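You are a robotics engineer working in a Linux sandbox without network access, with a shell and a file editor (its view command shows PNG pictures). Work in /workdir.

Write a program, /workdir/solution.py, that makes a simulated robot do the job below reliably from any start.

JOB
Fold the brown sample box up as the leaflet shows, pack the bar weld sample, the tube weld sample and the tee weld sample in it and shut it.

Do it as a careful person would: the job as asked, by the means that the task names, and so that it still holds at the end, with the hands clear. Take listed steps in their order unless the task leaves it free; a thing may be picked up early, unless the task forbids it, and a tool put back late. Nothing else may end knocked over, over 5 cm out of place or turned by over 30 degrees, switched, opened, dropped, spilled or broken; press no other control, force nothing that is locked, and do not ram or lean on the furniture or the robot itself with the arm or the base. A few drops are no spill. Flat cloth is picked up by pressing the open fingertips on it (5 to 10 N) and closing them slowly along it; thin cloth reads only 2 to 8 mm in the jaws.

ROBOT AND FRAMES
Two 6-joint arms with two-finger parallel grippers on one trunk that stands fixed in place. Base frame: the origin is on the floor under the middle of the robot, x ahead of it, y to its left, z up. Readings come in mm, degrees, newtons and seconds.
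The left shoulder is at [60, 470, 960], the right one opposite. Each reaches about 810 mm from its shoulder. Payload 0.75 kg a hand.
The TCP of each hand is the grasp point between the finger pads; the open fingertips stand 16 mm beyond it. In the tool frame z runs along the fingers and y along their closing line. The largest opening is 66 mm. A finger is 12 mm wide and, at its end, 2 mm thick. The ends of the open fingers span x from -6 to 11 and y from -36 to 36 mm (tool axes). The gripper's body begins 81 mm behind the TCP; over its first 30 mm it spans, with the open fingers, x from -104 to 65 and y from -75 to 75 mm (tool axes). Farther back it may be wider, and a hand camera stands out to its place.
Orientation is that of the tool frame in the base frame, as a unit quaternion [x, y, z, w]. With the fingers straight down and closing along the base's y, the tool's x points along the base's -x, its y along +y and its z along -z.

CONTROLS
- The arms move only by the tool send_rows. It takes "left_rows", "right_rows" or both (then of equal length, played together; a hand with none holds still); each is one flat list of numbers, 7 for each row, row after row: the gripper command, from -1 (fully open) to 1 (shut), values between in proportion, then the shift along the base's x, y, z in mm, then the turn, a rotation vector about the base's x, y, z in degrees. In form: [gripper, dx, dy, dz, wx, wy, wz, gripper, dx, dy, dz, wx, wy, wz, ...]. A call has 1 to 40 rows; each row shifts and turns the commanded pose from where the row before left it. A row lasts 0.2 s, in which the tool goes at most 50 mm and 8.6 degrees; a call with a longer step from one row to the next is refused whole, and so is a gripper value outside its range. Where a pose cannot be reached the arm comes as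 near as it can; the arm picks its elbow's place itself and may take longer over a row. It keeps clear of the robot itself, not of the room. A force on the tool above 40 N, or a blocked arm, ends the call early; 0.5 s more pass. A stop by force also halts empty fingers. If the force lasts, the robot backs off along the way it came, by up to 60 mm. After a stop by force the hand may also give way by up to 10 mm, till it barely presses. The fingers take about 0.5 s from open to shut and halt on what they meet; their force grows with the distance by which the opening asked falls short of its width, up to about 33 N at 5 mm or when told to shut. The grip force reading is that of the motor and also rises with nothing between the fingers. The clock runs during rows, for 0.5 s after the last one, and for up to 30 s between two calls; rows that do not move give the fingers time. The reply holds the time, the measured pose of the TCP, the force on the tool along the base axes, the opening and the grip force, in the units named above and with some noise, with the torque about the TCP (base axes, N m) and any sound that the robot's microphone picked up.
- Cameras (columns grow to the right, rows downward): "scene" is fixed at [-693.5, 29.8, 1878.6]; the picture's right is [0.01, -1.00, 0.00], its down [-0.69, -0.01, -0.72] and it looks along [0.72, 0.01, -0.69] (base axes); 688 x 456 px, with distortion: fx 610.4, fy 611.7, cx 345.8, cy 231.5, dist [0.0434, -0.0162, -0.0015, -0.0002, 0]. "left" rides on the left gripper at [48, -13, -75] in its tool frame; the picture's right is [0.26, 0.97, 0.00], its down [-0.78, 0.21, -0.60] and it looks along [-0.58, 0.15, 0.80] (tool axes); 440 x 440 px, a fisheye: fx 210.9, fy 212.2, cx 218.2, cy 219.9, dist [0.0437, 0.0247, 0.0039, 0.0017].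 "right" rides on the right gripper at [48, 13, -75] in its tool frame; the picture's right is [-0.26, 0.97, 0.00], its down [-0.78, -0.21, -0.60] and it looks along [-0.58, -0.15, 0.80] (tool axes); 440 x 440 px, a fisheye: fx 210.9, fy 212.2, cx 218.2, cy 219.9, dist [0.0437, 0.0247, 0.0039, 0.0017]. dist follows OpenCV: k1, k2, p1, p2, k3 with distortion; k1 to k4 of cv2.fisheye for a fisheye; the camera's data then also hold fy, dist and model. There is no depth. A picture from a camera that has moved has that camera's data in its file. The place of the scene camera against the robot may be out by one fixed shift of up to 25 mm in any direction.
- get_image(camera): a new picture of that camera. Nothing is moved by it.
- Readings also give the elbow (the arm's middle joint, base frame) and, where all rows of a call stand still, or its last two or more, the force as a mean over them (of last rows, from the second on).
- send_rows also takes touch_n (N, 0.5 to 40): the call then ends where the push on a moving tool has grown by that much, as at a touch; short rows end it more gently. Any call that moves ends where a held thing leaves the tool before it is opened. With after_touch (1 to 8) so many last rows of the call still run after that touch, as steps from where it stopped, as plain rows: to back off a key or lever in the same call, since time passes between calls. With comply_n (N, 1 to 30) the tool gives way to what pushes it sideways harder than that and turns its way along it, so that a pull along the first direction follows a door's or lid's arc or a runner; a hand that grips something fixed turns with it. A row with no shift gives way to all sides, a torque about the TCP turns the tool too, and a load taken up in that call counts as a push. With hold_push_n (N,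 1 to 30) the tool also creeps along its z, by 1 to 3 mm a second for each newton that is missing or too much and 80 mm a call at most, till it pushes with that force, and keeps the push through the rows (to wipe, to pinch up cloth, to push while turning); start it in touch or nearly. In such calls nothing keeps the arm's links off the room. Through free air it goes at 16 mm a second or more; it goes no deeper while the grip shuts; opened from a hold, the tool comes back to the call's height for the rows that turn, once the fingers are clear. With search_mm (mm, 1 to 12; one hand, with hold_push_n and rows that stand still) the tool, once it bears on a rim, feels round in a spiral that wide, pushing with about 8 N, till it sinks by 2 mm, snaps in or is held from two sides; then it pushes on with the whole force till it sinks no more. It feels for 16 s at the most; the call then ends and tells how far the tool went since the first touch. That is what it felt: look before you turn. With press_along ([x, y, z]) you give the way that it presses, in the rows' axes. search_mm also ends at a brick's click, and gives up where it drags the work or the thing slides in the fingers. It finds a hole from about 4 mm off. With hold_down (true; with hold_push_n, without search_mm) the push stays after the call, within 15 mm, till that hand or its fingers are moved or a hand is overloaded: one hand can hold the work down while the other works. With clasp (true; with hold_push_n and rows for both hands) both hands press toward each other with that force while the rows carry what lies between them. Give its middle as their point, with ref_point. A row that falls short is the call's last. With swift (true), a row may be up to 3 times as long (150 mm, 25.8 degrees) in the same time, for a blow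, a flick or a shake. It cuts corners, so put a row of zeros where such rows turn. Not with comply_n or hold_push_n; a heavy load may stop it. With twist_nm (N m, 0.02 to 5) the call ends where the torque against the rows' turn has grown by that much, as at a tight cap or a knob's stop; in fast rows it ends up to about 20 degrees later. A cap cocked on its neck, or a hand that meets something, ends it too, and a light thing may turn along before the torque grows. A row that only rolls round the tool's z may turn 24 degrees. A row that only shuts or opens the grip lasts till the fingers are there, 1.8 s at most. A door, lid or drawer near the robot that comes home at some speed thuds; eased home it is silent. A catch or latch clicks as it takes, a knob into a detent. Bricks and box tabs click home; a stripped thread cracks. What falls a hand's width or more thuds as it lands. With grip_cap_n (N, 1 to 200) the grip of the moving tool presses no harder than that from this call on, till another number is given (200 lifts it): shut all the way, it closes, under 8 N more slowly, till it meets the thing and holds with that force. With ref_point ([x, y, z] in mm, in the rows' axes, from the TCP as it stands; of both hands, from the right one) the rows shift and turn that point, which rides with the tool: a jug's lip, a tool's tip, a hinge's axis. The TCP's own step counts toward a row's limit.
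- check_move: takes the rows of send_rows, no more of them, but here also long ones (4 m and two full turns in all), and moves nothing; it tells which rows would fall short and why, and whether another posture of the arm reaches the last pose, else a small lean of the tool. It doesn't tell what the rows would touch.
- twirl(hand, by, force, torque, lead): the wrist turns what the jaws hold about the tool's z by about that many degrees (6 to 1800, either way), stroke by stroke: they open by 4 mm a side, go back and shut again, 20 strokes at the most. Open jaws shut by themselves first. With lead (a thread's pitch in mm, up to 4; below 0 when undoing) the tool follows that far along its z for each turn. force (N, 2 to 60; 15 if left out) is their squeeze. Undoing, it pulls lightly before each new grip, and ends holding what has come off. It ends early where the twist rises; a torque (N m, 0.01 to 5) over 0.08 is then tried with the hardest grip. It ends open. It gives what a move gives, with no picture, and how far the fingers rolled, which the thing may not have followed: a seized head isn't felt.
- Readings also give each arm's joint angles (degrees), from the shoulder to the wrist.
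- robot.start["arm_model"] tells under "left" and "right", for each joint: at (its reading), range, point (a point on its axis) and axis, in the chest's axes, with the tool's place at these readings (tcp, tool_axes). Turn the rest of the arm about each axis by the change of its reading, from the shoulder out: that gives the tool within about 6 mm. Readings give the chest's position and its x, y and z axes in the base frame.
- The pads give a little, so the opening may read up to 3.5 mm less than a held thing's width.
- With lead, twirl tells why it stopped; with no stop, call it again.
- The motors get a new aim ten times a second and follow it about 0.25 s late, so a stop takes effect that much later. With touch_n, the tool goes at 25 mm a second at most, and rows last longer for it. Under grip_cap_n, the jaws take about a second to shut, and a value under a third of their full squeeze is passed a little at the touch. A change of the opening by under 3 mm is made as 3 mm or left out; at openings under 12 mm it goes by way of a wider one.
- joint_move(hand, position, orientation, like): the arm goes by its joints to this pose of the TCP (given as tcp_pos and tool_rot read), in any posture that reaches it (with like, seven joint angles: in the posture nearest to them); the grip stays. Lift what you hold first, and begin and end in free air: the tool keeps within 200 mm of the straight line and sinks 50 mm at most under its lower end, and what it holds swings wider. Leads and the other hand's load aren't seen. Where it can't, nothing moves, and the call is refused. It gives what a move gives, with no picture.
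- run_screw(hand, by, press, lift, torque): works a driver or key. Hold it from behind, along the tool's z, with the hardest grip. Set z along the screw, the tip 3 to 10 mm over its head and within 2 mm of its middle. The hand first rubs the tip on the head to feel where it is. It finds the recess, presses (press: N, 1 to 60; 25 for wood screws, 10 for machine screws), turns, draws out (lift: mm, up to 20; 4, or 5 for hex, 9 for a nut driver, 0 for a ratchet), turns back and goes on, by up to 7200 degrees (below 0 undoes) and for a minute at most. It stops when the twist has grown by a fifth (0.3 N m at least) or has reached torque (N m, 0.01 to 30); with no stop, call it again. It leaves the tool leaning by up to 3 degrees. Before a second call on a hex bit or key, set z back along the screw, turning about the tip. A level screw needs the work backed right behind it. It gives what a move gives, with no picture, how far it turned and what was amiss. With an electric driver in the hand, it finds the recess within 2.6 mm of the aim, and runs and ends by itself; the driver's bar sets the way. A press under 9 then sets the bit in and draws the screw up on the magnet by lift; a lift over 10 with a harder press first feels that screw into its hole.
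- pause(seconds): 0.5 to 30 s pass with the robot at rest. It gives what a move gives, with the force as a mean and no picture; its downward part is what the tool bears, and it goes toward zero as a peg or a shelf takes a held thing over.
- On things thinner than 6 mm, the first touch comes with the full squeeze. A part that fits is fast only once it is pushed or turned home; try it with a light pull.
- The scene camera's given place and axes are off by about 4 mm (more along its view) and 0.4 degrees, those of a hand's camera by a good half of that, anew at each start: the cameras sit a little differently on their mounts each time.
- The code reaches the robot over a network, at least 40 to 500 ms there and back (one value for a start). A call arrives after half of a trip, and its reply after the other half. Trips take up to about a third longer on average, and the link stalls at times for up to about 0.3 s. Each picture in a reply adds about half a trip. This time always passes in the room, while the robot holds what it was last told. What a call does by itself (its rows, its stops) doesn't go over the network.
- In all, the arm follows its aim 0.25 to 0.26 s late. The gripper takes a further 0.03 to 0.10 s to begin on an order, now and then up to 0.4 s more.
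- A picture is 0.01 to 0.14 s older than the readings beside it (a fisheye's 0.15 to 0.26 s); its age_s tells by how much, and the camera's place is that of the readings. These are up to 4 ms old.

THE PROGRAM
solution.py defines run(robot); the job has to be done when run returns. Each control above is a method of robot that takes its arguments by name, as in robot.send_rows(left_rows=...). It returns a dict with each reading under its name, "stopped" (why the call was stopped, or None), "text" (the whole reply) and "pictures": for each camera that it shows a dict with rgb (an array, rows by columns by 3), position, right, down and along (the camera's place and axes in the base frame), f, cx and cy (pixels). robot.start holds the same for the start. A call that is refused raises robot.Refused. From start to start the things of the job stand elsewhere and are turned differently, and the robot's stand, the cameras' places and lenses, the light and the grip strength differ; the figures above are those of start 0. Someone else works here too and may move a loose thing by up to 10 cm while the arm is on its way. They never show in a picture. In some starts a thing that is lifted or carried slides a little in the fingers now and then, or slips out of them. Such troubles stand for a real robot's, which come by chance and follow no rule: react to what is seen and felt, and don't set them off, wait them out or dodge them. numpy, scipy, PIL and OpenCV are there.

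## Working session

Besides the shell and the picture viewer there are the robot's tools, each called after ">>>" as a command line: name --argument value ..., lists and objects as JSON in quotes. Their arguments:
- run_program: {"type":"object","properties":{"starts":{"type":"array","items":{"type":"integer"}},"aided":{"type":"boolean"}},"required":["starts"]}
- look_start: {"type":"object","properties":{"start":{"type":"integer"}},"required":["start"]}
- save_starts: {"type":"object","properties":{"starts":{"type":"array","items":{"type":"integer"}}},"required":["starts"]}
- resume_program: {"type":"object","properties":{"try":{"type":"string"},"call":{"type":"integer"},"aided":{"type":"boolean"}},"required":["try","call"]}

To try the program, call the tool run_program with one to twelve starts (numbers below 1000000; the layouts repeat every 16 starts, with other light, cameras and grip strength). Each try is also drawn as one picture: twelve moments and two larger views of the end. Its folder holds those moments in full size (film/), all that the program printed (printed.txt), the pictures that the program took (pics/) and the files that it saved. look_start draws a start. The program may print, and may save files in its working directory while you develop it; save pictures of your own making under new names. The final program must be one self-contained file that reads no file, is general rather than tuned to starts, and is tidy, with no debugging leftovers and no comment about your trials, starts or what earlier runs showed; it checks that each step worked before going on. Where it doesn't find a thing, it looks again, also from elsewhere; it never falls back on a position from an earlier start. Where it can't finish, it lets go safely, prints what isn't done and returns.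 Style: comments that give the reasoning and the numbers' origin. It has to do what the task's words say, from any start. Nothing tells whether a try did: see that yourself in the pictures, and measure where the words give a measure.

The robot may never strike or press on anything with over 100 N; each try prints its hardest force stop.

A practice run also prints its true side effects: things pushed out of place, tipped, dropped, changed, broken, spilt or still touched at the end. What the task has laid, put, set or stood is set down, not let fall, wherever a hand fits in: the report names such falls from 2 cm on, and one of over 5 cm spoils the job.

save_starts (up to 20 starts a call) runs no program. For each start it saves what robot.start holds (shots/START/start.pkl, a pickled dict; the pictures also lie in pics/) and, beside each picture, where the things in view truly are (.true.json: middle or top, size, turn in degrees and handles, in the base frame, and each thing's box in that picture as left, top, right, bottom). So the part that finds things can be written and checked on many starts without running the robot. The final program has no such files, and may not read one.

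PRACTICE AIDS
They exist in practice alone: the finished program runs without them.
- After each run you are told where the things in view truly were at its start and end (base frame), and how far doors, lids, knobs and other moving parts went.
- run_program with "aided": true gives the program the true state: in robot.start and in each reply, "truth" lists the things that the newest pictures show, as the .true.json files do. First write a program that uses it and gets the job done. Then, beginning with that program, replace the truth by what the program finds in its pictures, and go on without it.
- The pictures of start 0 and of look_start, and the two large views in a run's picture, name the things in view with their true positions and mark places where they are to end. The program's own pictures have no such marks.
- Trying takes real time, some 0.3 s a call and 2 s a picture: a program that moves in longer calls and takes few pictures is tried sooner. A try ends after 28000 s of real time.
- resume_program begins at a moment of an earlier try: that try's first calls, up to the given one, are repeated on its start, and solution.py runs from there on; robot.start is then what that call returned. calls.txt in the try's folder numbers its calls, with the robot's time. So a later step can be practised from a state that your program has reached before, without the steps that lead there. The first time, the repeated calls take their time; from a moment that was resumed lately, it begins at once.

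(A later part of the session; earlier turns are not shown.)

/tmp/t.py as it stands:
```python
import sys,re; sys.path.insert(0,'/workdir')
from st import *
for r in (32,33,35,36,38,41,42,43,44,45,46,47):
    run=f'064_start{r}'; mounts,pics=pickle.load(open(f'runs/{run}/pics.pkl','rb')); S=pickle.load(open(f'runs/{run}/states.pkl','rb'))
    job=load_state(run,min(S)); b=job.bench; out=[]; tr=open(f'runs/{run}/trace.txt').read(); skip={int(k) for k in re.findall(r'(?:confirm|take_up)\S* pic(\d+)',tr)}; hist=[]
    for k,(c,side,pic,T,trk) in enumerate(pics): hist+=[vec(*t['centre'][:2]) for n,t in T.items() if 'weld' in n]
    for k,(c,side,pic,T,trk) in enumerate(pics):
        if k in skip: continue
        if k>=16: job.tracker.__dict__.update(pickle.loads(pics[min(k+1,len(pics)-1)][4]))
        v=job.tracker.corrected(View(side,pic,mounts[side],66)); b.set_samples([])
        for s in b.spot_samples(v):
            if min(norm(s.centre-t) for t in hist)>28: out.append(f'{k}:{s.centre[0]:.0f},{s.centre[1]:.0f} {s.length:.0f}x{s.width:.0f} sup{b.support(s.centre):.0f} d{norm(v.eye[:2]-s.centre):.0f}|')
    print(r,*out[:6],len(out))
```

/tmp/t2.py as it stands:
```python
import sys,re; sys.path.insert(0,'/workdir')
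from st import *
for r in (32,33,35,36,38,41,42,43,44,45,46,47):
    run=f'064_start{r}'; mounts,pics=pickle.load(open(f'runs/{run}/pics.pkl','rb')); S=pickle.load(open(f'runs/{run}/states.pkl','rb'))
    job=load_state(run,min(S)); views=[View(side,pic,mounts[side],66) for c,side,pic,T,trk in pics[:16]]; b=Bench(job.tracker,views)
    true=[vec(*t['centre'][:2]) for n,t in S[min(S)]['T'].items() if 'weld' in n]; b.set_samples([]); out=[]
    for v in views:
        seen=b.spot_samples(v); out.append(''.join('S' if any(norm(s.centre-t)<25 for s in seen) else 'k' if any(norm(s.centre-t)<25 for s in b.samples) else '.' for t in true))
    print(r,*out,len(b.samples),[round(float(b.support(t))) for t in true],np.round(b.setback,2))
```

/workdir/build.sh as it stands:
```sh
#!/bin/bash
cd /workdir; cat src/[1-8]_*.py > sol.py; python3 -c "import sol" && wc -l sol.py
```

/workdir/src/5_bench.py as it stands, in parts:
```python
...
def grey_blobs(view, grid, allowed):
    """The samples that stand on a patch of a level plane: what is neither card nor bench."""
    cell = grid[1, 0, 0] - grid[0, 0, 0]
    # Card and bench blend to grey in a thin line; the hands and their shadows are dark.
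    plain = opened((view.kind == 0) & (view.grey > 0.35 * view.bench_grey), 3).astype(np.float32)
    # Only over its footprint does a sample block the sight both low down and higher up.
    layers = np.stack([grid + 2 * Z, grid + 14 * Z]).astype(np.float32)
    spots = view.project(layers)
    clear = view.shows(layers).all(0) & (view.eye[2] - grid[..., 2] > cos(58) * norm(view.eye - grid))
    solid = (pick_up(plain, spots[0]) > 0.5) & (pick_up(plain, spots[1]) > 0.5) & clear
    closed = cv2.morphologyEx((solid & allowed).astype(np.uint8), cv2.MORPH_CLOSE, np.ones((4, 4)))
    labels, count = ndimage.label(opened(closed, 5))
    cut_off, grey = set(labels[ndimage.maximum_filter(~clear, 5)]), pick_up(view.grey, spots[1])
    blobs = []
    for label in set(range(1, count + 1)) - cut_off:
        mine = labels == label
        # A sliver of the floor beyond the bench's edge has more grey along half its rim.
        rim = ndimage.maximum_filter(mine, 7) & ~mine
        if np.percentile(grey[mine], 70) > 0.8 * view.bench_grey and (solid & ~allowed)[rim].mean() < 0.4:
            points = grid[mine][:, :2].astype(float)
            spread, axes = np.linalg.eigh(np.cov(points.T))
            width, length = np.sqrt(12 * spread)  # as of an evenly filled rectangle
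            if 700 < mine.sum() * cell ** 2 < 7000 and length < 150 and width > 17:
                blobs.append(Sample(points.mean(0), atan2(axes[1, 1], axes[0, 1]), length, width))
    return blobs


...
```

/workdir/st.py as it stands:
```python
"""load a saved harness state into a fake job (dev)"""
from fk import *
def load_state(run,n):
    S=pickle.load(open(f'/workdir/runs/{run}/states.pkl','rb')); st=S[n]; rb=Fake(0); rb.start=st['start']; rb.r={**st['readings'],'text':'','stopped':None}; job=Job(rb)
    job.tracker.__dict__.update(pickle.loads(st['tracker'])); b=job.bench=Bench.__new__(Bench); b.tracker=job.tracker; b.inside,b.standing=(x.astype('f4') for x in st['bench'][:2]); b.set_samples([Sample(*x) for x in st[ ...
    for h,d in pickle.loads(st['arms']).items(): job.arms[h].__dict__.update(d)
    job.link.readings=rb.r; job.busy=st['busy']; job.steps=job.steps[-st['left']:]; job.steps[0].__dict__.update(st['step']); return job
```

```bash
cd /workdir && sed -i 's/cos(58) \* norm(view.eye - grid)/cos(51) * norm(view.eye - grid)/' src/5_bench.py && ./build.sh && python3 /tmp/t.py | grep -v " 0$"; python3 /tmp/t2.py | cut -c1-36,68-70; sed -i 's/064_start{r}/061_start{r}/; s/(32,33,35,36,38,41,42,43,44,45,46,47)/(10,0,6,3,5,8,2,7)/' /tmp/t2.py; python3 /tmp/t2.py | cut -c1-36,66-69
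```

```text
2493 sol.py
47 34:247,286 105x27 sup20 d128| 1
32 ..S SSk Skk kkk kSS SSk SSk kkk k3 [
33 ... S.. k.. k.. S.S SSk SSk kkS k3 [
35 S.. SSS SSk kkk kkS SSS kkk kkk k3 [
36 ... .SS .Sk .kk SkS SSS kkS Skk k3 [
38 ... SS. kk. kk. SkS SSS SSk kkk k3 [
41 S.. k.. k.. k.. SS. SkS kkS SSS k3 [
42 ..S SSS SkS kkk kkk SSS kkk kkk k3 [
43 .S. SkS kkk kkk SSS SSS SkS kkk k3 [
44 S.. k.. k.. k.. S.S kSk kSk SSS k3 [
45 .S. .k. .k. .k. SS. kkS kkS SSk k3 [
46 S.S kSS kkS kkk Skk kSS kkk kkk k3 [
47 ... .SS .kk .kk .kk .SS .SS Skk k3 [
10 ..S SSS SkS kkk kkk SSS kkk kkk kk 3 
0 ..S SSk Skk kkk kSS SSk kSk kkk kk 3 [
6 ... SS. kk. kk. SSS SSS SSk kkk kk 3 [
3 S.. SSS SSk kkk kkS SSS kkk kkk kk 3 [
5 ... ..S ..k ..k SSS kkS kkS Skk kk 3 [
8 .S. .kS .kk .kk .Sk .SS SkS kSk kk 3 [
2 ... SS. kk. kk. kS. SSS SSS kkk kk 3 [
7 ... ... ... ... ... S.S S.S kSk kk 3 [
```

```bash
cd /workdir; cp sol.py old/sol_065.py
```

```text
(no output)
```

>>> run_program --starts '[48,50,51,53,55,56,62,58,49,54,59,52]' --aided true

```text
start 48: the program ran to its end; ended at 1446 s after 738 calls; force stops 3, the hardest at 49 N; side effects: none; picture: runs/065_start48/film.png
truly, at the start (base frame, mm): brown sample box middle [283.0, 299.0, 741.0], turned -118.0 degrees; bar weld sample middle [558.0, 14.0, 748.0], turned 141.0 degrees; brown sample box inside top [284.0, 298.0, 743.0], turned -118.0 degrees; tube weld sample middle [570.0, -139.0, 750.0], turned -153.0 degrees; tee weld sample middle [372.0, 20.0, 750.0], turned -37.0 degrees; brown sample box back wall middle [376.0, 249.0, 741.0], turned to -0.0 degrees (shut 90.0, open 0.0); brown sample box left back ear middle [430.0, 352.0, 741.0], turned to 0.0 degrees (shut 90.0, open 0.0); brown sample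 box left side middle [337.0, 401.0, 741.0], turned to 0.0 degrees (shut 90.0, open 0.0); brown sample box right back ear middle [322.0, 148.0, 741.0], turned to 0.0 degrees (shut 90.0, open 0.0); brown sample box lid middle [465.0, 202.0, 741.0], turned to 0.0 degrees (shut 90.0, open 0.0); brown sample box right side middle [229.0, 197.0, 741.0], turned to 0.0 degrees (shut 90.0, open 0.0); brown sample box left lid wing middle [517.0, 294.0, 741.0], turned to 0.0 degrees (shut 90.0, open 0.0); brown sample box front wall middle [189.0, 349.0, 741.0], turned to -0.0 degrees (shut 90.0, open 0.0); brown sample box right lid wing middle [418.0, 108.0, 741.0], turned to 0.0 degrees (shut 90.0, open 0.0); brown sample box wall top middle [165.0, 362.0, 741.0], turned to -0.0 degrees (shut 90.0, open 0.0); brown sample box left front ear middle [242.0, 451.0, 741.0], turned to -0.0 degrees (shut 90.0, open 0.0)
truly, at the end (base frame, mm): brown sample box middle [356.0, 92.0, 741.0], turned -17.0 degrees; bar weld sample middle [360.0, 92.0, 751.0], turned 73.0 degrees; brown sample box inside top [357.0, 93.0, 743.0], turned -17.0 degrees; tube weld sample middle [314.0, 102.0, 753.0], turned -109.0 degrees; tee weld sample middle [404.0, 77.0, 753.0], turned -107.0 degrees; brown sample box lid flap middle [424.0, 307.0, 869.0], turned to 94.7 degrees (shut 90.0, open 0.0); brown sample box left lid wing middle [320.0, 286.0, 819.0], turned to 72.1 degrees (shut 90.0, open 0.0); brown sample box lid middle [412.0, 268.0, 804.0], turned to 31.1 degrees (shut 90.0, open 0.0); leaflet middle [623.0, 422.0, 873.0], turned -36.0 degrees; brown sample box right lid wing middle [492.0, 232.0, 819.0], turned to 90.5 degrees (shut 90.0, open 0.0)
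truly, parts that move: brown sample box back wall turns from 90 (shut) to 0 (open) degrees: -0 at the start, -1.8 to 91.3 on the way, 11.9 at the end; brown sample box left back ear turns from 90 (shut) to 0 (open) degrees: 0 at the start, -23.1 to 148.1 on the way, 85.6 at the end; brown sample box left side turns from 90 (shut) to 0 (open) degrees: 0 at the start, 0 to 146.3 on the way, 89.4 at the end; brown sample box right back ear turns from 90 (shut) to 0 (open) degrees: 0 at the start, -21.7 to 145.5 on the way, 83.9 at the end; brown sample box lid turns from 90 (shut) to 0 (open) degrees: 0 at the start, -0.7 to 66.3 on the way, 31.1 at the end; brown sample box right side turns from 90 (shut) to 0 (open) degrees: 0 at the start, 0 to 145.7 on the way, 89 at the end; brown sample box left lid wing turns from 90 (shut) to 0 (open) degrees: 0 at the start, 0 to 153.7 on the way, 72.1 at the end; brown sample box front wall turns from 90 (shut) to 0 (open) degrees: -0 at the start, -0.5 to 90.7 on the way, 89.4 at the end
To fold up the right wing: the jaws did not get the right wing; looking again.
To pack the three weld samples: the sample is not where it was seen; looking again.
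To pack the three weld samples: the sample is not where it was seen; looking again.
To shut the lid: stopped in row 4 (left hand): the force on the tool passed its limit at 40 N (the readings are from after the stop); the commanded pose is now the measured one; looking again.
To shut the lid: stopped in row 6 (left hand): the force on the tool passed its limit at 40 N (the readings are from after the stop); the commanded pose is now the measured one; looking again.
To shut the lid: stopped in row 7 (left hand): the force on the tool passed its limit at 49 N (the readings are from after the stop); the commanded pose is now the measured one; looking again.
Stopped: it did not work in 4 tries. Not done: shut the lid.

start 50: the program ran to its end; ended at 1036 s after 520 calls; force stops 0; side effects: none; picture: runs/065_start50/film.png
truly, at the start (base frame, mm): brown sample box middle [468.0, 6.0, 741.0], turned -8.0 degrees; bar weld sample middle [605.0, -251.0, 748.0], turned 0.0 degrees; brown sample box inside top [468.0, 8.0, 743.0], turned -8.0 degrees; tube weld sample middle [627.0, -157.0, 750.0], turned -109.0 degrees; tee weld sample middle [462.0, -240.0, 750.0], turned -28.0 degrees; brown sample box inner wall middle [447.0, -152.0, 741.0], turned to 0.0 degrees (shut 90.0, open 0.0); brown sample box wall top middle [450.0, -126.0, 741.0], turned to -0.0 degrees (shut 90.0, open 0.0); brown sample box left side middle [353.0, 22.0, 741.0], turned to 0.0 degrees (shut 90.0, open 0.0); brown sample box front wall middle [454.0, -98.0, 741.0], turned to -0.0 degrees (shut 90.0, open 0.0); brown sample box left back ear middle [368.0, 126.0, 741.0], turned to 0.0 degrees (shut 90.0, open 0.0); brown sample box left front ear middle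 [339.0, -85.0, 741.0], turned to -0.0 degrees (shut 90.0, open 0.0); brown sample box right front ear middle [568.0, -115.0, 741.0], turned to -0.0 degrees (shut 90.0, open 0.0); brown sample box back wall middle [482.0, 111.0, 741.0], turned to -0.0 degrees (shut 90.0, open 0.0); brown sample box left lid wing middle [391.0, 228.0, 741.0], turned to 0.0 degrees (shut 90.0, open 0.0); brown sample box right side middle [583.0, -9.0, 741.0], turned to 0.0 degrees (shut 90.0, open 0.0); brown sample box lid middle [495.0, 211.0, 741.0], turned to 0.0 degrees (shut 90.0, open 0.0)
truly, at the end (base frame, mm): brown sample box inside top [427.0, 85.0, 743.0], turned -26.0 degrees
truly, parts that move: brown sample box inner wall turns from 90 (shut) to 0 (open) degrees: 0 at the start, 0 to 148.9 on the way, 96.1 at the end; brown sample box wall top turns from 90 (shut) to 0 (open) degrees: -0 at the start, -0.5 to 84.5 on the way, 82.9 at the end; brown sample box left side turns from 90 (shut) to 0 (open) degrees: 0 at the start, 0 to 145.5 on the way, 89.6 at the end; brown sample box front wall turns from 90 (shut) to 0 (open) degrees: -0 at the start, -2.4 to 90.6 on the way, 89.4 at the end; brown sample box left back ear turns from 90 (shut) to 0 (open) degrees: 0 at the start, -20.1 to 147.7 on the way, 89.5 at the end; brown sample box left front ear turns from 90 (shut) to 0 (open) degrees: -0 at the start, -19.8 to 148.2 on the way, 89.6 at the end; brown sample box right front ear turns from 90 (shut) to 0 (open) degrees: -0 at the start, -18.7 to 143.2 on the way, 89.6 at the end; brown sample box back wall turns from 90 (shut) to 0 (open) degrees: -0 at the start, -1.3 to 90.6 on the way, 88.4 at the end
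The box is folded, packed and shut.

start 51: the program ran to its end; ended at 1138 s after 510 calls; force stops 0; side effects: none; picture: runs/065_start51/film.png
truly, at the start (base frame, mm): brown sample box middle [321.0, 294.0, 741.0], turned 45.0 degrees; bar weld sample middle [582.0, 143.0, 748.0], turned 106.0 degrees; brown sample box inside top [320.0, 296.0, 743.0], turned 45.0 degrees; tube weld sample middle [545.0, 249.0, 750.0], turned 34.0 degrees; tee weld sample middle [452.0, -155.0, 750.0], turned -48.0 degrees; brown sample box right side middle [403.0, 376.0, 741.0], turned to 0.0 degrees (shut 90.0, open 0.0); brown sample box right back ear middle [329.0, 450.0, 741.0], turned to 0.0 degrees (shut 90.0, open 0.0); brown sample box back wall middle [247.0, 369.0, 741.0], turned to -0.0 degrees (shut 90.0, open 0.0); brown sample box right front ear middle [479.0, 300.0, 741.0], turned to -0.0 degrees (shut 90.0, open 0.0); brown sample box right lid wing middle [248.0, 517.0, 741.0], turned to 0.0 degrees (shut 90.0, open 0.0); brown sample box front wall middle [396.0, 219.0, 741.0], turned to -0.0 degrees (shut 90.0, open 0.0); brown sample box lid middle [176.0, 440.0, 741.0], turned to 0.0 degrees (shut 90.0, open 0.0); brown sample box left side middle [239.0, 213.0, 741.0], turned to 0.0 degrees (shut 90.0, open 0.0); brown sample box left back ear middle [165.0, 287.0, 741.0], turned to 0.0 degrees (shut 90.0, open 0.0); brown sample box wall top middle [415.0, 200.0, 741.0], turned to -0.0 degrees (shut 90.0, open 0.0); leaflet middle [606.0, 467.0, 873.0], turned -55.0 degrees
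truly, at the end (base frame, mm): brown sample box middle [325.0, 192.0, 741.0], turned -13.0 degrees; bar weld sample middle [582.0, 143.0, 748.0], turned 106.0 degrees; brown sample box inside top [326.0, 194.0, 743.0], turned -13.0 degrees; tube weld sample middle [548.0, 251.0, 750.0], turned 34.0 degrees; tee weld sample middle [452.0, -155.0, 750.0], turned -48.0 degrees; brown sample box lid flap middle [389.0, 472.0, 783.0], turned to 65.7 degrees (shut 90.0, open 0.0); brown sample box left lid wing middle [286.0, 413.0, 775.0], turned to 87.7 degrees (shut 90.0, open 0.0); brown sample box lid middle [371.0, 392.0, 756.0], turned to -1.2 degrees (shut 90.0, open 0.0); brown sample box right lid wing middle [457.0, 374.0, 775.0], turned to 87.4 degrees (shut 90.0, open 0.0); brown sample box left back ear middle [280.0, 285.0, 766.0], turned to 84.6 degrees (shut 90.0, open 0.0); leaflet middle [614.0, 473.0, 873.0], turned -57.0 degrees; brown sample box back wall middle [349.0, 295.0, 745.0], turned to 7.4 degrees (shut 90.0, open 0.0); brown sample box right back ear middle [407.0, 257.0, 766.0], turned to 84.1 degrees (shut 90.0, open 0.0); brown sample box left side middle [236.0, 212.0, 766.0], turned to 89.3 degrees (shut 90.0, open 0.0)
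truly, parts that move: brown sample box right side turns from 90 (shut) to 0 (open) degrees: 0 at the start, 0 to 143.7 on the way, 89.2 at the end; brown sample box right back ear turns from 90 (shut) to 0 (open) degrees: 0 at the start, -16.5 to 146.8 on the way, 84.1 at the end; brown sample box back wall turns from 90 (shut) to 0 (open) degrees: -0 at the start, -1.4 to 24.6 on the way, 7.4 at the end; brown sample box right front ear turns from 90 (shut) to 0 (open) degrees: -0 at the start, -16.2 to 148 on the way, 89.6 at the end; brown sample box right lid wing turns from 90 (shut) to 0 (open) degrees: 0 at the start, 0 to 159.9 on the way, 87.4 at the end; brown sample box front wall turns from 90 (shut) to 0 (open) degrees: -0 at the start, -1.3 to 90.6 on the way, 89.4 at the end; brown sample box lid turns from 90 (shut) to 0 (open) degrees: 0 at the start, -1.2 to 0.3 on the way, -1.2 at the end; brown sample box left side turns from 90 (shut) to 0 (open) degrees: 0 at the start, 0 to 143.7 on the way, 89.3 at the end
Stopped: it did not work in 6 tries. Not done: fold up the back wall; pack the three weld samples; shut the lid.

start 53: the program ran to its end; ended at 1239 s after 541 calls; force stops 0; side effects: none; picture: runs/065_start53/film.png
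truly, at the start (base frame, mm): brown sample box middle [324.0, 59.0, 741.0], turned -24.0 degrees; bar weld sample middle [314.0, -291.0, 748.0], turned -168.0 degrees; brown sample box inside top [325.0, 60.0, 743.0], turned -24.0 degrees; tube weld sample middle [298.0, -203.0, 750.0], turned 168.0 degrees; tee weld sample middle [554.0, -235.0, 750.0], turned 178.0 degrees; brown sample box right side middle [430.0, 12.0, 741.0], turned to 0.0 degrees (shut 90.0, open 0.0); brown sample box back wall middle [367.0, 155.0, 741.0], turned to -0.0 degrees (shut 90.0, open 0.0); brown sample box front wall middle [281.0, -38.0, 741.0], turned to -0.0 degrees (shut 90.0, open 0.0); brown sample box right back ear middle [472.0, 108.0, 741.0], turned to 0.0 degrees (shut 90.0, open 0.0); brown sample box left side middle [218.0, 106.0, 741.0], turned to 0.0 degrees (shut 90.0, open 0.0); brown sample box wall top middle [270.0, -63.0, 741.0], turned to -0.0 degrees (shut 90.0, open 0.0); brown sample box right front ear middle [386.0, -86.0, 741.0], turned to -0.0 degrees (shut 90.0, open 0.0); brown sample box left back ear middle [261.0, 202.0, 741.0], turned to 0.0 degrees (shut 90.0, open 0.0); brown sample box inner wall middle [259.0, -88.0, 741.0], turned to 0.0 degrees (shut 90.0, open 0.0); brown sample box left front ear middle [175.0, 8.0, 741.0], turned to -0.0 degrees (shut 90.0, open 0.0); brown sample box lid middle [408.0, 247.0, 741.0], turned to 0.0 degrees (shut 90.0, open 0.0)
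truly, at the end (base frame, mm): brown sample box inside top [363.0, 98.0, 743.0], turned -10.0 degrees
truly, parts that move: brown sample box right side turns from 90 (shut) to 0 (open) degrees: 0 at the start, 0 to 145.3 on the way, 89.6 at the end; brown sample box back wall turns from 90 (shut) to 0 (open) degrees: -0 at the start, -1.5 to 90.5 on the way, 88.1 at the end; brown sample box front wall turns from 90 (shut) to 0 (open) degrees: -0 at the start, -2.9 to 90.6 on the way, 89.4 at the end; brown sample box right back ear turns from 90 (shut) to 0 (open) degrees: 0 at the start, -20.4 to 148.2 on the way, 89.5 at the end; brown sample box left side turns from 90 (shut) to 0 (open) degrees: 0 at the start, 0 to 146.9 on the way, 89.7 at the end; brown sample box wall top turns from 90 (shut) to 0 (open) degrees: -0 at the start, -0.5 to 90.5 on the way, 88.3 at the end; brown sample box right front ear turns from 90 (shut) to 0 (open) degrees: -0 at the start, -20.1 to 138.7 on the way, 89.6 at the end; brown sample box left back ear turns from 90 (shut) to 0 (open) degrees: 0 at the start, -25 to 148.6 on the way, 89.5 at the end
The box is folded, packed and shut.

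start 55: the program ran to its end; ended at 1068 s after 523 calls; force stops 0; side effects: none; picture: runs/065_start55/film.png
truly, at the start (base frame, mm): brown sample box middle [474.0, 31.0, 741.0], turned 12.0 degrees; bar weld sample middle [509.0, -228.0, 748.0], turned 30.0 degrees; brown sample box inside top [474.0, 33.0, 743.0], turned 12.0 degrees; tube weld sample middle [392.0, -260.0, 750.0], turned 177.0 degrees; tee weld sample middle [554.0, -343.0, 750.0], turned -90.0 degrees; brown sample box inner wall middle [507.0, -126.0, 741.0], turned to 0.0 degrees (shut 90.0, open 0.0); brown sample box left side middle [361.0, 7.0, 741.0], turned to 0.0 degrees (shut 90.0, open 0.0); brown sample box left back ear middle [339.0, 110.0, 741.0], turned to 0.0 degrees (shut 90.0, open 0.0); brown sample box left front ear middle [383.0, -98.0, 741.0], turned to -0.0 degrees (shut 90.0, open 0.0); brown sample box wall top middle [502.0, -99.0, 741.0], turned to -0.0 degrees (shut 90.0, open 0.0); brown sample box front wall middle [496.0, -73.0, 741.0], turned to -0.0 degrees (shut 90.0, open 0.0); brown sample box left lid wing middle [328.0, 214.0, 741.0], turned to 0.0 degrees (shut 90.0, open 0.0); brown sample box back wall middle [452.0, 134.0, 741.0], turned to -0.0 degrees (shut 90.0, open 0.0); brown sample box lid middle [431.0, 233.0, 741.0], turned to 0.0 degrees (shut 90.0, open 0.0); brown sample box right front ear middle [609.0, -50.0, 741.0], turned to -0.0 degrees (shut 90.0, open 0.0); brown sample box right side middle [587.0, 55.0, 741.0], turned to 0.0 degrees (shut 90.0, open 0.0)
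truly, at the end (base frame, mm): brown sample box inside top [408.0, 59.0, 743.0], turned -27.0 degrees
truly, parts that move: brown sample box inner wall turns from 90 (shut) to 0 (open) degrees: 0 at the start, 0 to 139.1 on the way, 88.7 at the end; brown sample box left side turns from 90 (shut) to 0 (open) degrees: 0 at the start, 0 to 146.9 on the way, 89.6 at the end; brown sample box left back ear turns from 90 (shut) to 0 (open) degrees: 0 at the start, -24.7 to 147.8 on the way, 89.4 at the end; brown sample box left front ear turns from 90 (shut) to 0 (open) degrees: -0 at the start, -24.4 to 148.2 on the way, 89.6 at the end; brown sample box wall top turns from 90 (shut) to 0 (open) degrees: -0 at the start, -0.6 to 92.5 on the way, 90.4 at the end; brown sample box front wall turns from 90 (shut) to 0 (open) degrees: -0 at the start, -2.8 to 90.6 on the way, 89.4 at the end; brown sample box left lid wing turns from 90 (shut) to 0 (open) degrees: 0 at the start, 0 to 160.4 on the way, 87.8 at the end; brown sample box back wall turns from 90 (shut) to 0 (open) degrees: -0 at the start, -1.3 to 90.5 on the way, 87.4 at the end
To pack the three weld samples: the sample is not where it was seen; looking again.
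The box is folded, packed and shut.

start 56: the program ran to its end; ended at 1095 s after 557 calls; force stops 0; side effects: none; picture: runs/065_start56/film.png
truly, at the start (base frame, mm): brown sample box middle [462.0, 73.0, 741.0], turned -11.0 degrees; bar weld sample middle [601.0, -328.0, 748.0], turned 69.0 degrees; brown sample box inside top [463.0, 75.0, 743.0], turned -11.0 degrees; tube weld sample middle [398.0, -207.0, 750.0], turned 180.0 degrees; tee weld sample middle [522.0, -233.0, 750.0], turned -79.0 degrees; brown sample box left side middle [349.0, 96.0, 741.0], turned to 0.0 degrees (shut 90.0, open 0.0); brown sample box left front ear middle [328.0, -9.0, 741.0], turned to -0.0 degrees (shut 90.0, open 0.0); brown sample box front wall middle [441.0, -30.0, 741.0], turned to -0.0 degrees (shut 90.0, open 0.0); brown sample box left back ear middle [370.0, 199.0, 741.0], turned to 0.0 degrees (shut 90.0, open 0.0); brown sample box wall top middle [436.0, -57.0, 741.0], turned to -0.0 degrees (shut 90.0, open 0.0); brown sample box inner wall middle [431.0, -83.0, 741.0], turned to 0.0 degrees (shut 90.0, open 0.0); brown sample box back wall middle [483.0, 177.0, 741.0], turned to -0.0 degrees (shut 90.0, open 0.0); brown sample box right side middle [576.0, 50.0, 741.0], turned to 0.0 degrees (shut 90.0, open 0.0); brown sample box right front ear middle [554.0, -55.0, 741.0], turned to -0.0 degrees (shut 90.0, open 0.0); brown sample box left lid wing middle [401.0, 300.0, 741.0], turned to 0.0 degrees (shut 90.0, open 0.0); brown sample box lid middle [503.0, 276.0, 741.0], turned to 0.0 degrees (shut 90.0, open 0.0)
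truly, at the end (base frame, mm): brown sample box inside top [435.0, 82.0, 743.0], turned -25.0 degrees
truly, parts that move: brown sample box left side turns from 90 (shut) to 0 (open) degrees: 0 at the start, 0 to 145.4 on the way, 89.6 at the end; brown sample box left front ear turns from 90 (shut) to 0 (open) degrees: -0 at the start, -20.5 to 148.4 on the way, 89.6 at the end; brown sample box front wall turns from 90 (shut) to 0 (open) degrees: -0 at the start, -0.9 to 90.7 on the way, 89.4 at the end; brown sample box left back ear turns from 90 (shut) to 0 (open) degrees: 0 at the start, -20.8 to 148.6 on the way, 89.4 at the end; brown sample box wall top turns from 90 (shut) to 0 (open) degrees: -0 at the start, -0.5 to 86.3 on the way, 84.4 at the end; brown sample box inner wall turns from 90 (shut) to 0 (open) degrees: 0 at the start, 0 to 155 on the way, 94.7 at the end; brown sample box back wall turns from 90 (shut) to 0 (open) degrees: -0 at the start, -1.8 to 90.6 on the way, 87.4 at the end; brown sample box right side turns from 90 (shut) to 0 (open) degrees: 0 at the start, 0 to 146.7 on the way, 89.6 at the end
To pack the three weld samples: the sample is not where it was seen; looking again.
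The box is folded, packed and shut.

start 62: the program ran to its end; ended at 1202 s after 556 calls; force stops 0; side effects: none; picture: runs/065_start62/film.png
truly, at the start (base frame, mm): brown sample box middle [424.0, 208.0, 741.0], turned 27.0 degrees; bar weld sample middle [385.0, -89.0, 748.0], turned 5.0 degrees; brown sample box inside top [423.0, 209.0, 743.0], turned 27.0 degrees; tube weld sample middle [510.0, -32.0, 750.0], turned 75.0 degrees; tee weld sample middle [646.0, 136.0, 750.0], turned 55.0 degrees; brown sample box right back ear middle [478.0, 354.0, 741.0], turned to 0.0 degrees (shut 90.0, open 0.0); brown sample box back wall middle [375.0, 302.0, 741.0], turned to -0.0 degrees (shut 90.0, open 0.0); brown sample box right lid wing middle [421.0, 442.0, 741.0], turned to 0.0 degrees (shut 90.0, open 0.0); brown sample box lid middle [329.0, 391.0, 741.0], turned to 0.0 degrees (shut 90.0, open 0.0); brown sample box right side middle [526.0, 261.0, 741.0], turned to 0.0 degrees (shut 90.0, open 0.0); leaflet middle [675.0, 364.0, 873.0], turned -50.0 degrees; brown sample box left back ear middle [273.0, 248.0, 741.0], turned to 0.0 degrees (shut 90.0, open 0.0); brown sample box left lid wing middle [234.0, 345.0, 741.0], turned to 0.0 degrees (shut 90.0, open 0.0); brown sample box left front ear middle [370.0, 59.0, 741.0], turned to -0.0 degrees (shut 90.0, open 0.0); brown sample box lid flap middle [285.0, 476.0, 741.0], turned to 0.0 degrees (shut 90.0, open 0.0); brown sample box left side middle [321.0, 155.0, 741.0], turned to 0.0 degrees (shut 90.0, open 0.0)
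truly, at the end (base frame, mm): brown sample box back wall middle [345.0, 280.0, 766.0], turned to 87.3 degrees (shut 90.0, open 0.0); brown sample box lid middle [350.0, 204.0, 790.0], turned to 92.6 degrees (shut 90.0, open 0.0)
truly, parts that move: brown sample box right back ear turns from 90 (shut) to 0 (open) degrees: 0 at the start, -20.2 to 146.8 on the way, 89.4 at the end; brown sample box back wall turns from 90 (shut) to 0 (open) degrees: -0 at the start, -2.2 to 90.6 on the way, 87.3 at the end; brown sample box right lid wing turns from 90 (shut) to 0 (open) degrees: 0 at the start, 0 to 155.2 on the way, 87.8 at the end; brown sample box lid turns from 90 (shut) to 0 (open) degrees: 0 at the start, -0.6 to 92.6 on the way, 92.6 at the end; brown sample box right side turns from 90 (shut) to 0 (open) degrees: 0 at the start, 0 to 145.4 on the way, 89.5 at the end; brown sample box left back ear turns from 90 (shut) to 0 (open) degrees: 0 at the start, -21.5 to 148.1 on the way, 89.4 at the end; brown sample box left lid wing turns from 90 (shut) to 0 (open) degrees: 0 at the start, 0 to 160.4 on the way, 87.8 at the end; brown sample box left front ear turns from 90 (shut) to 0 (open) degrees: -0 at the start, -21.2 to 148.6 on the way, 89.6 at the end
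To pack the three weld samples: the sample is not in the jaws; looking again.
The box is folded, packed and shut.

start 58: the program ran to its end; ended at 1375 s after 628 calls; force stops 0; side effects: none; picture: runs/065_start58/film.png
truly, at the start (base frame, mm): brown sample box middle [433.0, 253.0, 741.0], turned 26.0 degrees; bar weld sample middle [548.0, 21.0, 748.0], turned -129.0 degrees; brown sample box inside top [432.0, 254.0, 743.0], turned 26.0 degrees; tube weld sample middle [452.0, -31.0, 750.0], turned -51.0 degrees; tee weld sample middle [618.0, 71.0, 750.0], turned 143.0 degrees; brown sample box back wall middle [386.0, 348.0, 741.0], turned to -0.0 degrees (shut 90.0, open 0.0); brown sample box left back ear middle [283.0, 296.0, 741.0], turned to 0.0 degrees (shut 90.0, open 0.0); brown sample box left side middle [330.0, 201.0, 741.0], turned to -0.0 degrees (shut 90.0, open 0.0); brown sample box lid middle [342.0, 438.0, 741.0], turned to 0.0 degrees (shut 90.0, open 0.0); brown sample box left lid wing middle [246.0, 394.0, 741.0], turned to 0.0 degrees (shut 90.0, open 0.0); brown sample box right back ear middle [490.0, 398.0, 742.0], turned to 0.0 degrees (shut 90.0, open 0.0); brown sample box right lid wing middle [435.0, 487.0, 741.0], turned to 0.0 degrees (shut 90.0, open 0.0); brown sample box right side middle [537.0, 304.0, 741.0], turned to -0.0 degrees (shut 90.0, open 0.0); brown sample box left front ear middle [377.0, 105.0, 741.0], turned to -0.0 degrees (shut 90.0, open 0.0); brown sample box front wall middle [480.0, 158.0, 741.0], turned to -0.0 degrees (shut 90.0, open 0.0); brown sample box lid flap middle [299.0, 524.0, 741.0], turned to 0.0 degrees (shut 90.0, open 0.0)
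truly, at the end (base frame, mm): brown sample box middle [401.0, 119.0, 741.0], turned 0.0 degrees; brown sample box inside top [401.0, 120.0, 743.0], turned 0.0 degrees
truly, parts that move: brown sample box back wall turns from 90 (shut) to 0 (open) degrees: -0 at the start, -2.8 to 90.6 on the way, 87.3 at the end; brown sample box left back ear turns from 90 (shut) to 0 (open) degrees: 0 at the start, -18 to 147.8 on the way, 89.4 at the end; brown sample box left side turns from 90 (shut) to 0 (open) degrees: -0 at the start, -0 to 144.2 on the way, 89.6 at the end; brown sample box lid turns from 90 (shut) to 0 (open) degrees: 0 at the start, -1.2 to 92.6 on the way, 92.6 at the end; brown sample box left lid wing turns from 90 (shut) to 0 (open) degrees: 0 at the start, 0 to 159.9 on the way, 87.8 at the end; brown sample box right back ear turns from 90 (shut) to 0 (open) degrees: 0 at the start, -17.7 to 148.4 on the way, 89.4 at the end; brown sample box right lid wing turns from 90 (shut) to 0 (open) degrees: 0 at the start, 0 to 154.8 on the way, 88.1 at the end; brown sample box right side turns from 90 (shut) to 0 (open) degrees: -0 at the start, -0 to 144.1 on the way, 89.6 at the end
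To pack the three weld samples: the sample is not where it was seen; looking again.
The box is folded, packed and shut.

start 49: the program ran to its end; ended at 1249 s after 581 calls; force stops 0; side effects: none; picture: runs/065_start49/film.png
truly, at the start (base frame, mm): brown sample box middle [388.0, 59.0, 741.0], turned 1.0 degrees; bar weld sample middle [589.0, -182.0, 748.0], turned -49.0 degrees; brown sample box inside top [388.0, 60.0, 743.0], turned 1.0 degrees; tube weld sample middle [497.0, -300.0, 750.0], turned -108.0 degrees; tee weld sample middle [334.0, -276.0, 750.0], turned -48.0 degrees; brown sample box left side middle [272.0, 57.0, 741.0], turned to 0.0 degrees (shut 90.0, open 0.0); brown sample box front wall middle [390.0, -47.0, 741.0], turned to -0.0 degrees (shut 90.0, open 0.0); brown sample box left front ear middle [274.0, -51.0, 741.0], turned to -0.0 degrees (shut 90.0, open 0.0); brown sample box wall top middle [390.0, -75.0, 741.0], turned to -0.0 degrees (shut 90.0, open 0.0); brown sample box inner wall middle [390.0, -101.0, 741.0], turned to 0.0 degrees (shut 90.0, open 0.0); brown sample box back wall middle [386.0, 164.0, 741.0], turned to -0.0 degrees (shut 90.0, open 0.0); brown sample box left back ear middle [271.0, 162.0, 741.0], turned to 0.0 degrees (shut 90.0, open 0.0); brown sample box right side middle [504.0, 60.0, 741.0], turned to 0.0 degrees (shut 90.0, open 0.0); brown sample box right front ear middle [505.0, -47.0, 741.0], turned to -0.0 degrees (shut 90.0, open 0.0); brown sample box right back ear middle [502.0, 166.0, 741.0], turned to 0.0 degrees (shut 90.0, open 0.0); brown sample box lid middle [385.0, 265.0, 741.0], turned to 0.0 degrees (shut 90.0, open 0.0)
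truly, at the end (base frame, mm): brown sample box inside top [346.0, 77.0, 743.0], turned -14.0 degrees
truly, parts that move: brown sample box left side turns from 90 (shut) to 0 (open) degrees: 0 at the start, 0 to 146.5 on the way, 89.6 at the end; brown sample box front wall turns from 90 (shut) to 0 (open) degrees: -0 at the start, -2 to 90.6 on the way, 89.4 at the end; brown sample box left front ear turns from 90 (shut) to 0 (open) degrees: -0 at the start, -23 to 146.9 on the way, 89.6 at the end; brown sample box wall top turns from 90 (shut) to 0 (open) degrees: -0 at the start, -0.4 to 90.2 on the way, 88.8 at the end; brown sample box inner wall turns from 90 (shut) to 0 (open) degrees: 0 at the start, 0 to 139.4 on the way, 90.4 at the end; brown sample box back wall turns from 90 (shut) to 0 (open) degrees: -0 at the start, -1.4 to 90.5 on the way, 87.3 at the end; brown sample box left back ear turns from 90 (shut) to 0 (open) degrees: 0 at the start, -23.4 to 147.6 on the way, 89.4 at the end; brown sample box right side turns from 90 (shut) to 0 (open) degrees: 0 at the start, 0 to 144.3 on the way, 89.6 at the end
The box is folded, packed and shut.

start 54: the program ran to its end; ended at 1176 s after 581 calls; force stops 0; side effects: none; picture: runs/065_start54/film.png
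truly, at the start (base frame, mm): brown sample box middle [352.0, 190.0, 741.0], turned 49.0 degrees; bar weld sample middle [613.0, -78.0, 748.0], turned -22.0 degrees; brown sample box inside top [350.0, 191.0, 743.0], turned 49.0 degrees; tube weld sample middle [525.0, -29.0, 750.0], turned 65.0 degrees; tee weld sample middle [419.0, -110.0, 750.0], turned -42.0 degrees; brown sample box left front ear middle [356.0, 33.0, 741.0], turned to -0.0 degrees (shut 90.0, open 0.0); brown sample box right side middle [428.0, 277.0, 741.0], turned to 0.0 degrees (shut 90.0, open 0.0); brown sample box right back ear middle [349.0, 346.0, 741.0], turned to 0.0 degrees (shut 90.0, open 0.0); brown sample box back wall middle [272.0, 260.0, 741.0], turned to -0.0 degrees (shut 90.0, open 0.0); brown sample box right front ear middle [509.0, 206.0, 741.0], turned to -0.0 degrees (shut 90.0, open 0.0); brown sample box left side middle [275.0, 103.0, 741.0], turned to 0.0 degrees (shut 90.0, open 0.0); brown sample box front wall middle [431.0, 121.0, 741.0], turned to -0.0 degrees (shut 90.0, open 0.0); brown sample box inner wall middle [472.0, 85.0, 741.0], turned to 0.0 degrees (shut 90.0, open 0.0); brown sample box wall top middle [452.0, 102.0, 741.0], turned to -0.0 degrees (shut 90.0, open 0.0); brown sample box right lid wing middle [264.0, 408.0, 741.0], turned to 0.0 degrees (shut 90.0, open 0.0); brown sample box lid middle [197.0, 326.0, 741.0], turned to 0.0 degrees (shut 90.0, open 0.0)
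truly, at the end (base frame, mm): brown sample box middle [353.0, 67.0, 741.0], turned -20.0 degrees; brown sample box inside top [354.0, 69.0, 743.0], turned -20.0 degrees
truly, parts that move: brown sample box left front ear turns from 90 (shut) to 0 (open) degrees: -0 at the start, -17 to 147.4 on the way, 89.6 at the end; brown sample box right side turns from 90 (shut) to 0 (open) degrees: 0 at the start, 0 to 144.2 on the way, 89.6 at the end; brown sample box right back ear turns from 90 (shut) to 0 (open) degrees: 0 at the start, -18 to 147.8 on the way, 89.4 at the end; brown sample box back wall turns from 90 (shut) to 0 (open) degrees: -0 at the start, -3.3 to 89.9 on the way, 87.6 at the end; brown sample box right front ear turns from 90 (shut) to 0 (open) degrees: -0 at the start, -17.7 to 146.3 on the way, 89.6 at the end; brown sample box left side turns from 90 (shut) to 0 (open) degrees: 0 at the start, 0 to 144 on the way, 89.7 at the end; brown sample box front wall turns from 90 (shut) to 0 (open) degrees: -0 at the start, -2.3 to 90.7 on the way, 89.4 at the end; brown sample box inner wall turns from 90 (shut) to 0 (open) degrees: 0 at the start, 0 to 151.4 on the way, 88.8 at the end
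To pack the three weld samples: the box is not where it was seen; looking again.
The box is folded, packed and shut.

start 59: the program ran to its end; ended at 1262 s after 627 calls; force stops 0; side effects: none; picture: runs/065_start59/film.png
truly, at the start (base frame, mm): brown sample box middle [302.0, 171.0, 741.0], turned 51.0 degrees; bar weld sample middle [596.0, -97.0, 748.0], turned 4.0 degrees; brown sample box inside top [300.0, 172.0, 743.0], turned 51.0 degrees; tube weld sample middle [395.0, -86.0, 750.0], turned -46.0 degrees; tee weld sample middle [481.0, -150.0, 750.0], turned -67.0 degrees; brown sample box front wall middle [385.0, 105.0, 741.0], turned to -0.0 degrees (shut 90.0, open 0.0); brown sample box right front ear middle [458.0, 195.0, 741.0], turned to -0.0 degrees (shut 90.0, open 0.0); brown sample box wall top middle [406.0, 88.0, 741.0], turned to -0.0 degrees (shut 90.0, open 0.0); brown sample box right side middle [374.0, 262.0, 741.0], turned to 0.0 degrees (shut 90.0, open 0.0); brown sample box inner wall middle [427.0, 71.0, 741.0], turned to 0.0 degrees (shut 90.0, open 0.0); brown sample box left front ear middle [314.0, 14.0, 741.0], turned to -0.0 degrees (shut 90.0, open 0.0); brown sample box left side middle [230.0, 81.0, 741.0], turned to 0.0 degrees (shut 90.0, open 0.0); brown sample box back wall middle [219.0, 237.0, 741.0], turned to -0.0 degrees (shut 90.0, open 0.0); brown sample box right back ear middle [291.0, 327.0, 741.0], turned to 0.0 degrees (shut 90.0, open 0.0); brown sample box left back ear middle [148.0, 146.0, 741.0], turned to 0.0 degrees (shut 90.0, open 0.0); brown sample box lid middle [140.0, 300.0, 741.0], turned to 0.0 degrees (shut 90.0, open 0.0)
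truly, at the end (base frame, mm): leaflet middle [638.0, 388.0, 873.0], turned -49.0 degrees; brown sample box back wall middle [331.0, 201.0, 766.0], turned to 87.4 degrees (shut 90.0, open 0.0)
truly, parts that move: brown sample box front wall turns from 90 (shut) to 0 (open) degrees: -0 at the start, -2.9 to 90.6 on the way, 89.4 at the end; brown sample box right front ear turns from 90 (shut) to 0 (open) degrees: -0 at the start, -17.6 to 147.8 on the way, 89.6 at the end; brown sample box wall top turns from 90 (shut) to 0 (open) degrees: -0 at the start, -1.2 to 86.7 on the way, 85 at the end; brown sample box right side turns from 90 (shut) to 0 (open) degrees: 0 at the start, 0 to 144.2 on the way, 89.5 at the end; brown sample box inner wall turns from 90 (shut) to 0 (open) degrees: 0 at the start, 0 to 150.6 on the way, 94.1 at the end; brown sample box left front ear turns from 90 (shut) to 0 (open) degrees: -0 at the start, -13.9 to 148.4 on the way, 89.6 at the end; brown sample box left side turns from 90 (shut) to 0 (open) degrees: 0 at the start, 0 to 142.8 on the way, 89.6 at the end; brown sample box back wall turns from 90 (shut) to 0 (open) degrees: -0 at the start, -2.1 to 87.4 on the way, 87.4 at the end
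The box is folded, packed and shut.

start 52: the program ran to its end; ended at 1100 s after 490 calls; force stops 0; side effects: none; picture: runs/065_start52/film.png
truly, at the start (base frame, mm): brown sample box middle [380.0, 249.0, 741.0], turned 71.0 degrees; bar weld sample middle [409.0, -130.0, 748.0], turned 116.0 degrees; brown sample box inside top [378.0, 250.0, 743.0], turned 71.0 degrees; tube weld sample middle [552.0, -6.0, 750.0], turned -60.0 degrees; tee weld sample middle [602.0, -158.0, 750.0], turned -4.0 degrees; brown sample box right side middle [417.0, 359.0, 741.0], turned to 0.0 degrees (shut 90.0, open 0.0); brown sample box front wall middle [480.0, 215.0, 741.0], turned to -0.0 degrees (shut 90.0, open 0.0); brown sample box right front ear middle [519.0, 324.0, 741.0], turned to -0.0 degrees (shut 90.0, open 0.0); brown sample box back wall middle [280.0, 284.0, 741.0], turned to -0.0 degrees (shut 90.0, open 0.0); brown sample box wall top middle [506.0, 206.0, 741.0], turned to -0.0 degrees (shut 90.0, open 0.0); brown sample box right back ear middle [318.0, 393.0, 741.0], turned to 0.0 degrees (shut 90.0, open 0.0); brown sample box inner wall middle [531.0, 198.0, 741.0], turned to 0.0 degrees (shut 90.0, open 0.0); brown sample box left side middle [343.0, 140.0, 741.0], turned to 0.0 degrees (shut 90.0, open 0.0); brown sample box left front ear middle [444.0, 105.0, 741.0], turned to -0.0 degrees (shut 90.0, open 0.0); brown sample box left back ear middle [243.0, 174.0, 741.0], turned to 0.0 degrees (shut 90.0, open 0.0); brown sample box lid middle [185.0, 316.0, 741.0], turned to 0.0 degrees (shut 90.0, open 0.0)
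truly, at the end (base frame, mm): brown sample box middle [374.0, 114.0, 742.0], turned 7.0 degrees; bar weld sample middle [409.0, -130.0, 748.0], turned 116.0 degrees; brown sample box inside top [374.0, 115.0, 743.0], turned 7.0 degrees; tube weld sample middle [552.0, -6.0, 750.0], turned -60.0 degrees; tee weld sample middle [602.0, -158.0, 750.0], turned -4.0 degrees; brown sample box lid flap middle [338.0, 402.0, 759.0], turned to 65.6 degrees (shut 90.0, open 0.0); brown sample box left lid wing middle [261.0, 311.0, 760.0], turned to 87.4 degrees (shut 90.0, open 0.0); brown sample box right lid wing middle [436.0, 333.0, 760.0], turned to 85.6 degrees (shut 90.0, open 0.0); brown sample box lid middle [349.0, 318.0, 741.0], turned to 0.0 degrees (shut 90.0, open 0.0)
truly, parts that move: brown sample box right side turns from 90 (shut) to 0 (open) degrees: 0 at the start, 0 to 144.5 on the way, 88.9 at the end; brown sample box front wall turns from 90 (shut) to 0 (open) degrees: -0 at the start, -1.9 to 90.6 on the way, 89.5 at the end; brown sample box right front ear turns from 90 (shut) to 0 (open) degrees: -0 at the start, -18.4 to 145.1 on the way, 89.6 at the end; brown sample box back wall turns from 90 (shut) to 0 (open) degrees: -0 at the start, -2.2 to 14.4 on the way, -0 at the end; brown sample box wall top turns from 90 (shut) to 0 (open) degrees: -0 at the start, -0.4 to 80.5 on the way, 78.7 at the end; brown sample box right back ear turns from 90 (shut) to 0 (open) degrees: 0 at the start, -18.7 to 147.3 on the way, 84.3 at the end; brown sample box inner wall turns from 90 (shut) to 0 (open) degrees: 0 at the start, 0 to 153.5 on the way, 100.2 at the end; brown sample box left side turns from 90 (shut) to 0 (open) degrees: 0 at the start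, 0 to 144 on the way, 89.6 at the end
Stopped: it did not work in 6 tries. Not done: fold up the back wall; pack the three weld samples; shut the lid.
```

```bash
cd /workdir; for s in 51 52; do echo == $s; grep -A28 "BendBack#1" runs/065_start$s/trace.txt | grep -v "travel\|view_of\|regain" | head -16 | cut -c1-170; done; echo == 50; grep -A28 "BendBack#1" runs/065_start50/trace.txt | grep -v "travel\|view_of\|regain" | head -14 | cut -c1-150
```

```text
== 51
# [422] 924s BendBack#1
#  hands [('l', '-92,82,0', 1)] 4
424 confirm:2318 pic70 
#  confirm @380,101,3 e-6,0,-0 bw=0(+0)
425 come:1313 l e3,1,-2 F6,-16,-8 g24.3 
426 trim:360 l e2,1,-1 F7,-14,-8 g24.3 
427 trim:360 l e0,1,-1 F4,-8,-5 g24.3 
428 grip:1337 l e0,0,-0 F4,-10,0 g2.1 
429 act:1939 l e1,4,-3 F2,-1,5 g2.1 bw=14 @=376,178,1t25
430 act:1940 @=375,178,1t25
431 act:1941 l e1,2,1 F-5,13,6 g2.1 bw=-1 @=381,105,3t1
432 let_go:1347 l e-0,1,-1 F-4,9,4 g18.3 @=381,104,3
433 let_go:1348 l e-1,-0,-1 F-6,17,3 g18.3 
#   look 435 @381,104,3 e-4,1,1 bw=-0(-0)
# [435] 955s BendBack#2
#  hands [('l', '-92,82,0', 1)] 4
== 52
# [415] 910s BendBack#1
#  hands [('l', '-92,82,0', -1)] 1
417 confirm:2318 pic72 
#  confirm @374,100,5 e2,0,1 bw=-0(-0)
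418 come:1313 l e0,-5,2 F5,-15,-2 g24.1 
419 trim:360 l e0,-3,2 F2,-10,0 g24.1 @=374,101,5
420 trim:360 l e1,-1,1 F3,-13,7 g24.1 
421 grip:1337 l e1,-1,1 F2,-8,6 g1.9 @=375,101,5
422 act:1939 l e-3,6,-5 F3,-2,4 g2.2 bw=14 @=363,182,4t23
423 act:1940 @=362,182,4t23
424 act:1941 l e1,4,3 F-5,14,11 g1.9 bw=-1 @=375,108,6t2
425 let_go:1347 l e2,3,3 F-3,9,10 g18.1 @=375,107,6t2
426 let_go:1348 l e2,4,-5 F-7,19,2 g18.1 @=375,107,6
#   look 428 @375,107,6 e0,3,0 bw=-0(-0)
# [428] 945s BendBack#2
#  hands [('l', '-92,82,0', 1)] 2
== 50
# [412] 830s BendBack#1
#   move l 476,163,27 > 416,73,-26
414 confirm:2318 pic70 
#  confirm @481,158,26 e-3,6,1 bw=-0(+0)
415 come:1313 l e-2,-2,1 F-1,0,3 g25.5 
416 trim:360 l e0,1,-3 F2,-10,-5 g25.5 
417 trim:360 l e-0,0,-2 F-1,-0,-5 g25.5 
418 grip:1337 l e-0,0,-1 F-0,-2,-0 g1.8 @=480,157,26
419 take_along:1330 l e-0,1,-1 F-1,-5,-0 g1.8 @=417,69,-26
420 let_go:1347 l e-2,1,-0 F3,-1,-3 g19.8 
421 let_go:1348 l e-1,0,-1 F-0,-0,-6 g19.8 
#   look 423 @417,69,-26 e-4,3,0 bw=0(+0)
#  hands [('l', '-92,82,0', 1)] 36
425 confirm:2318 pic72 
```

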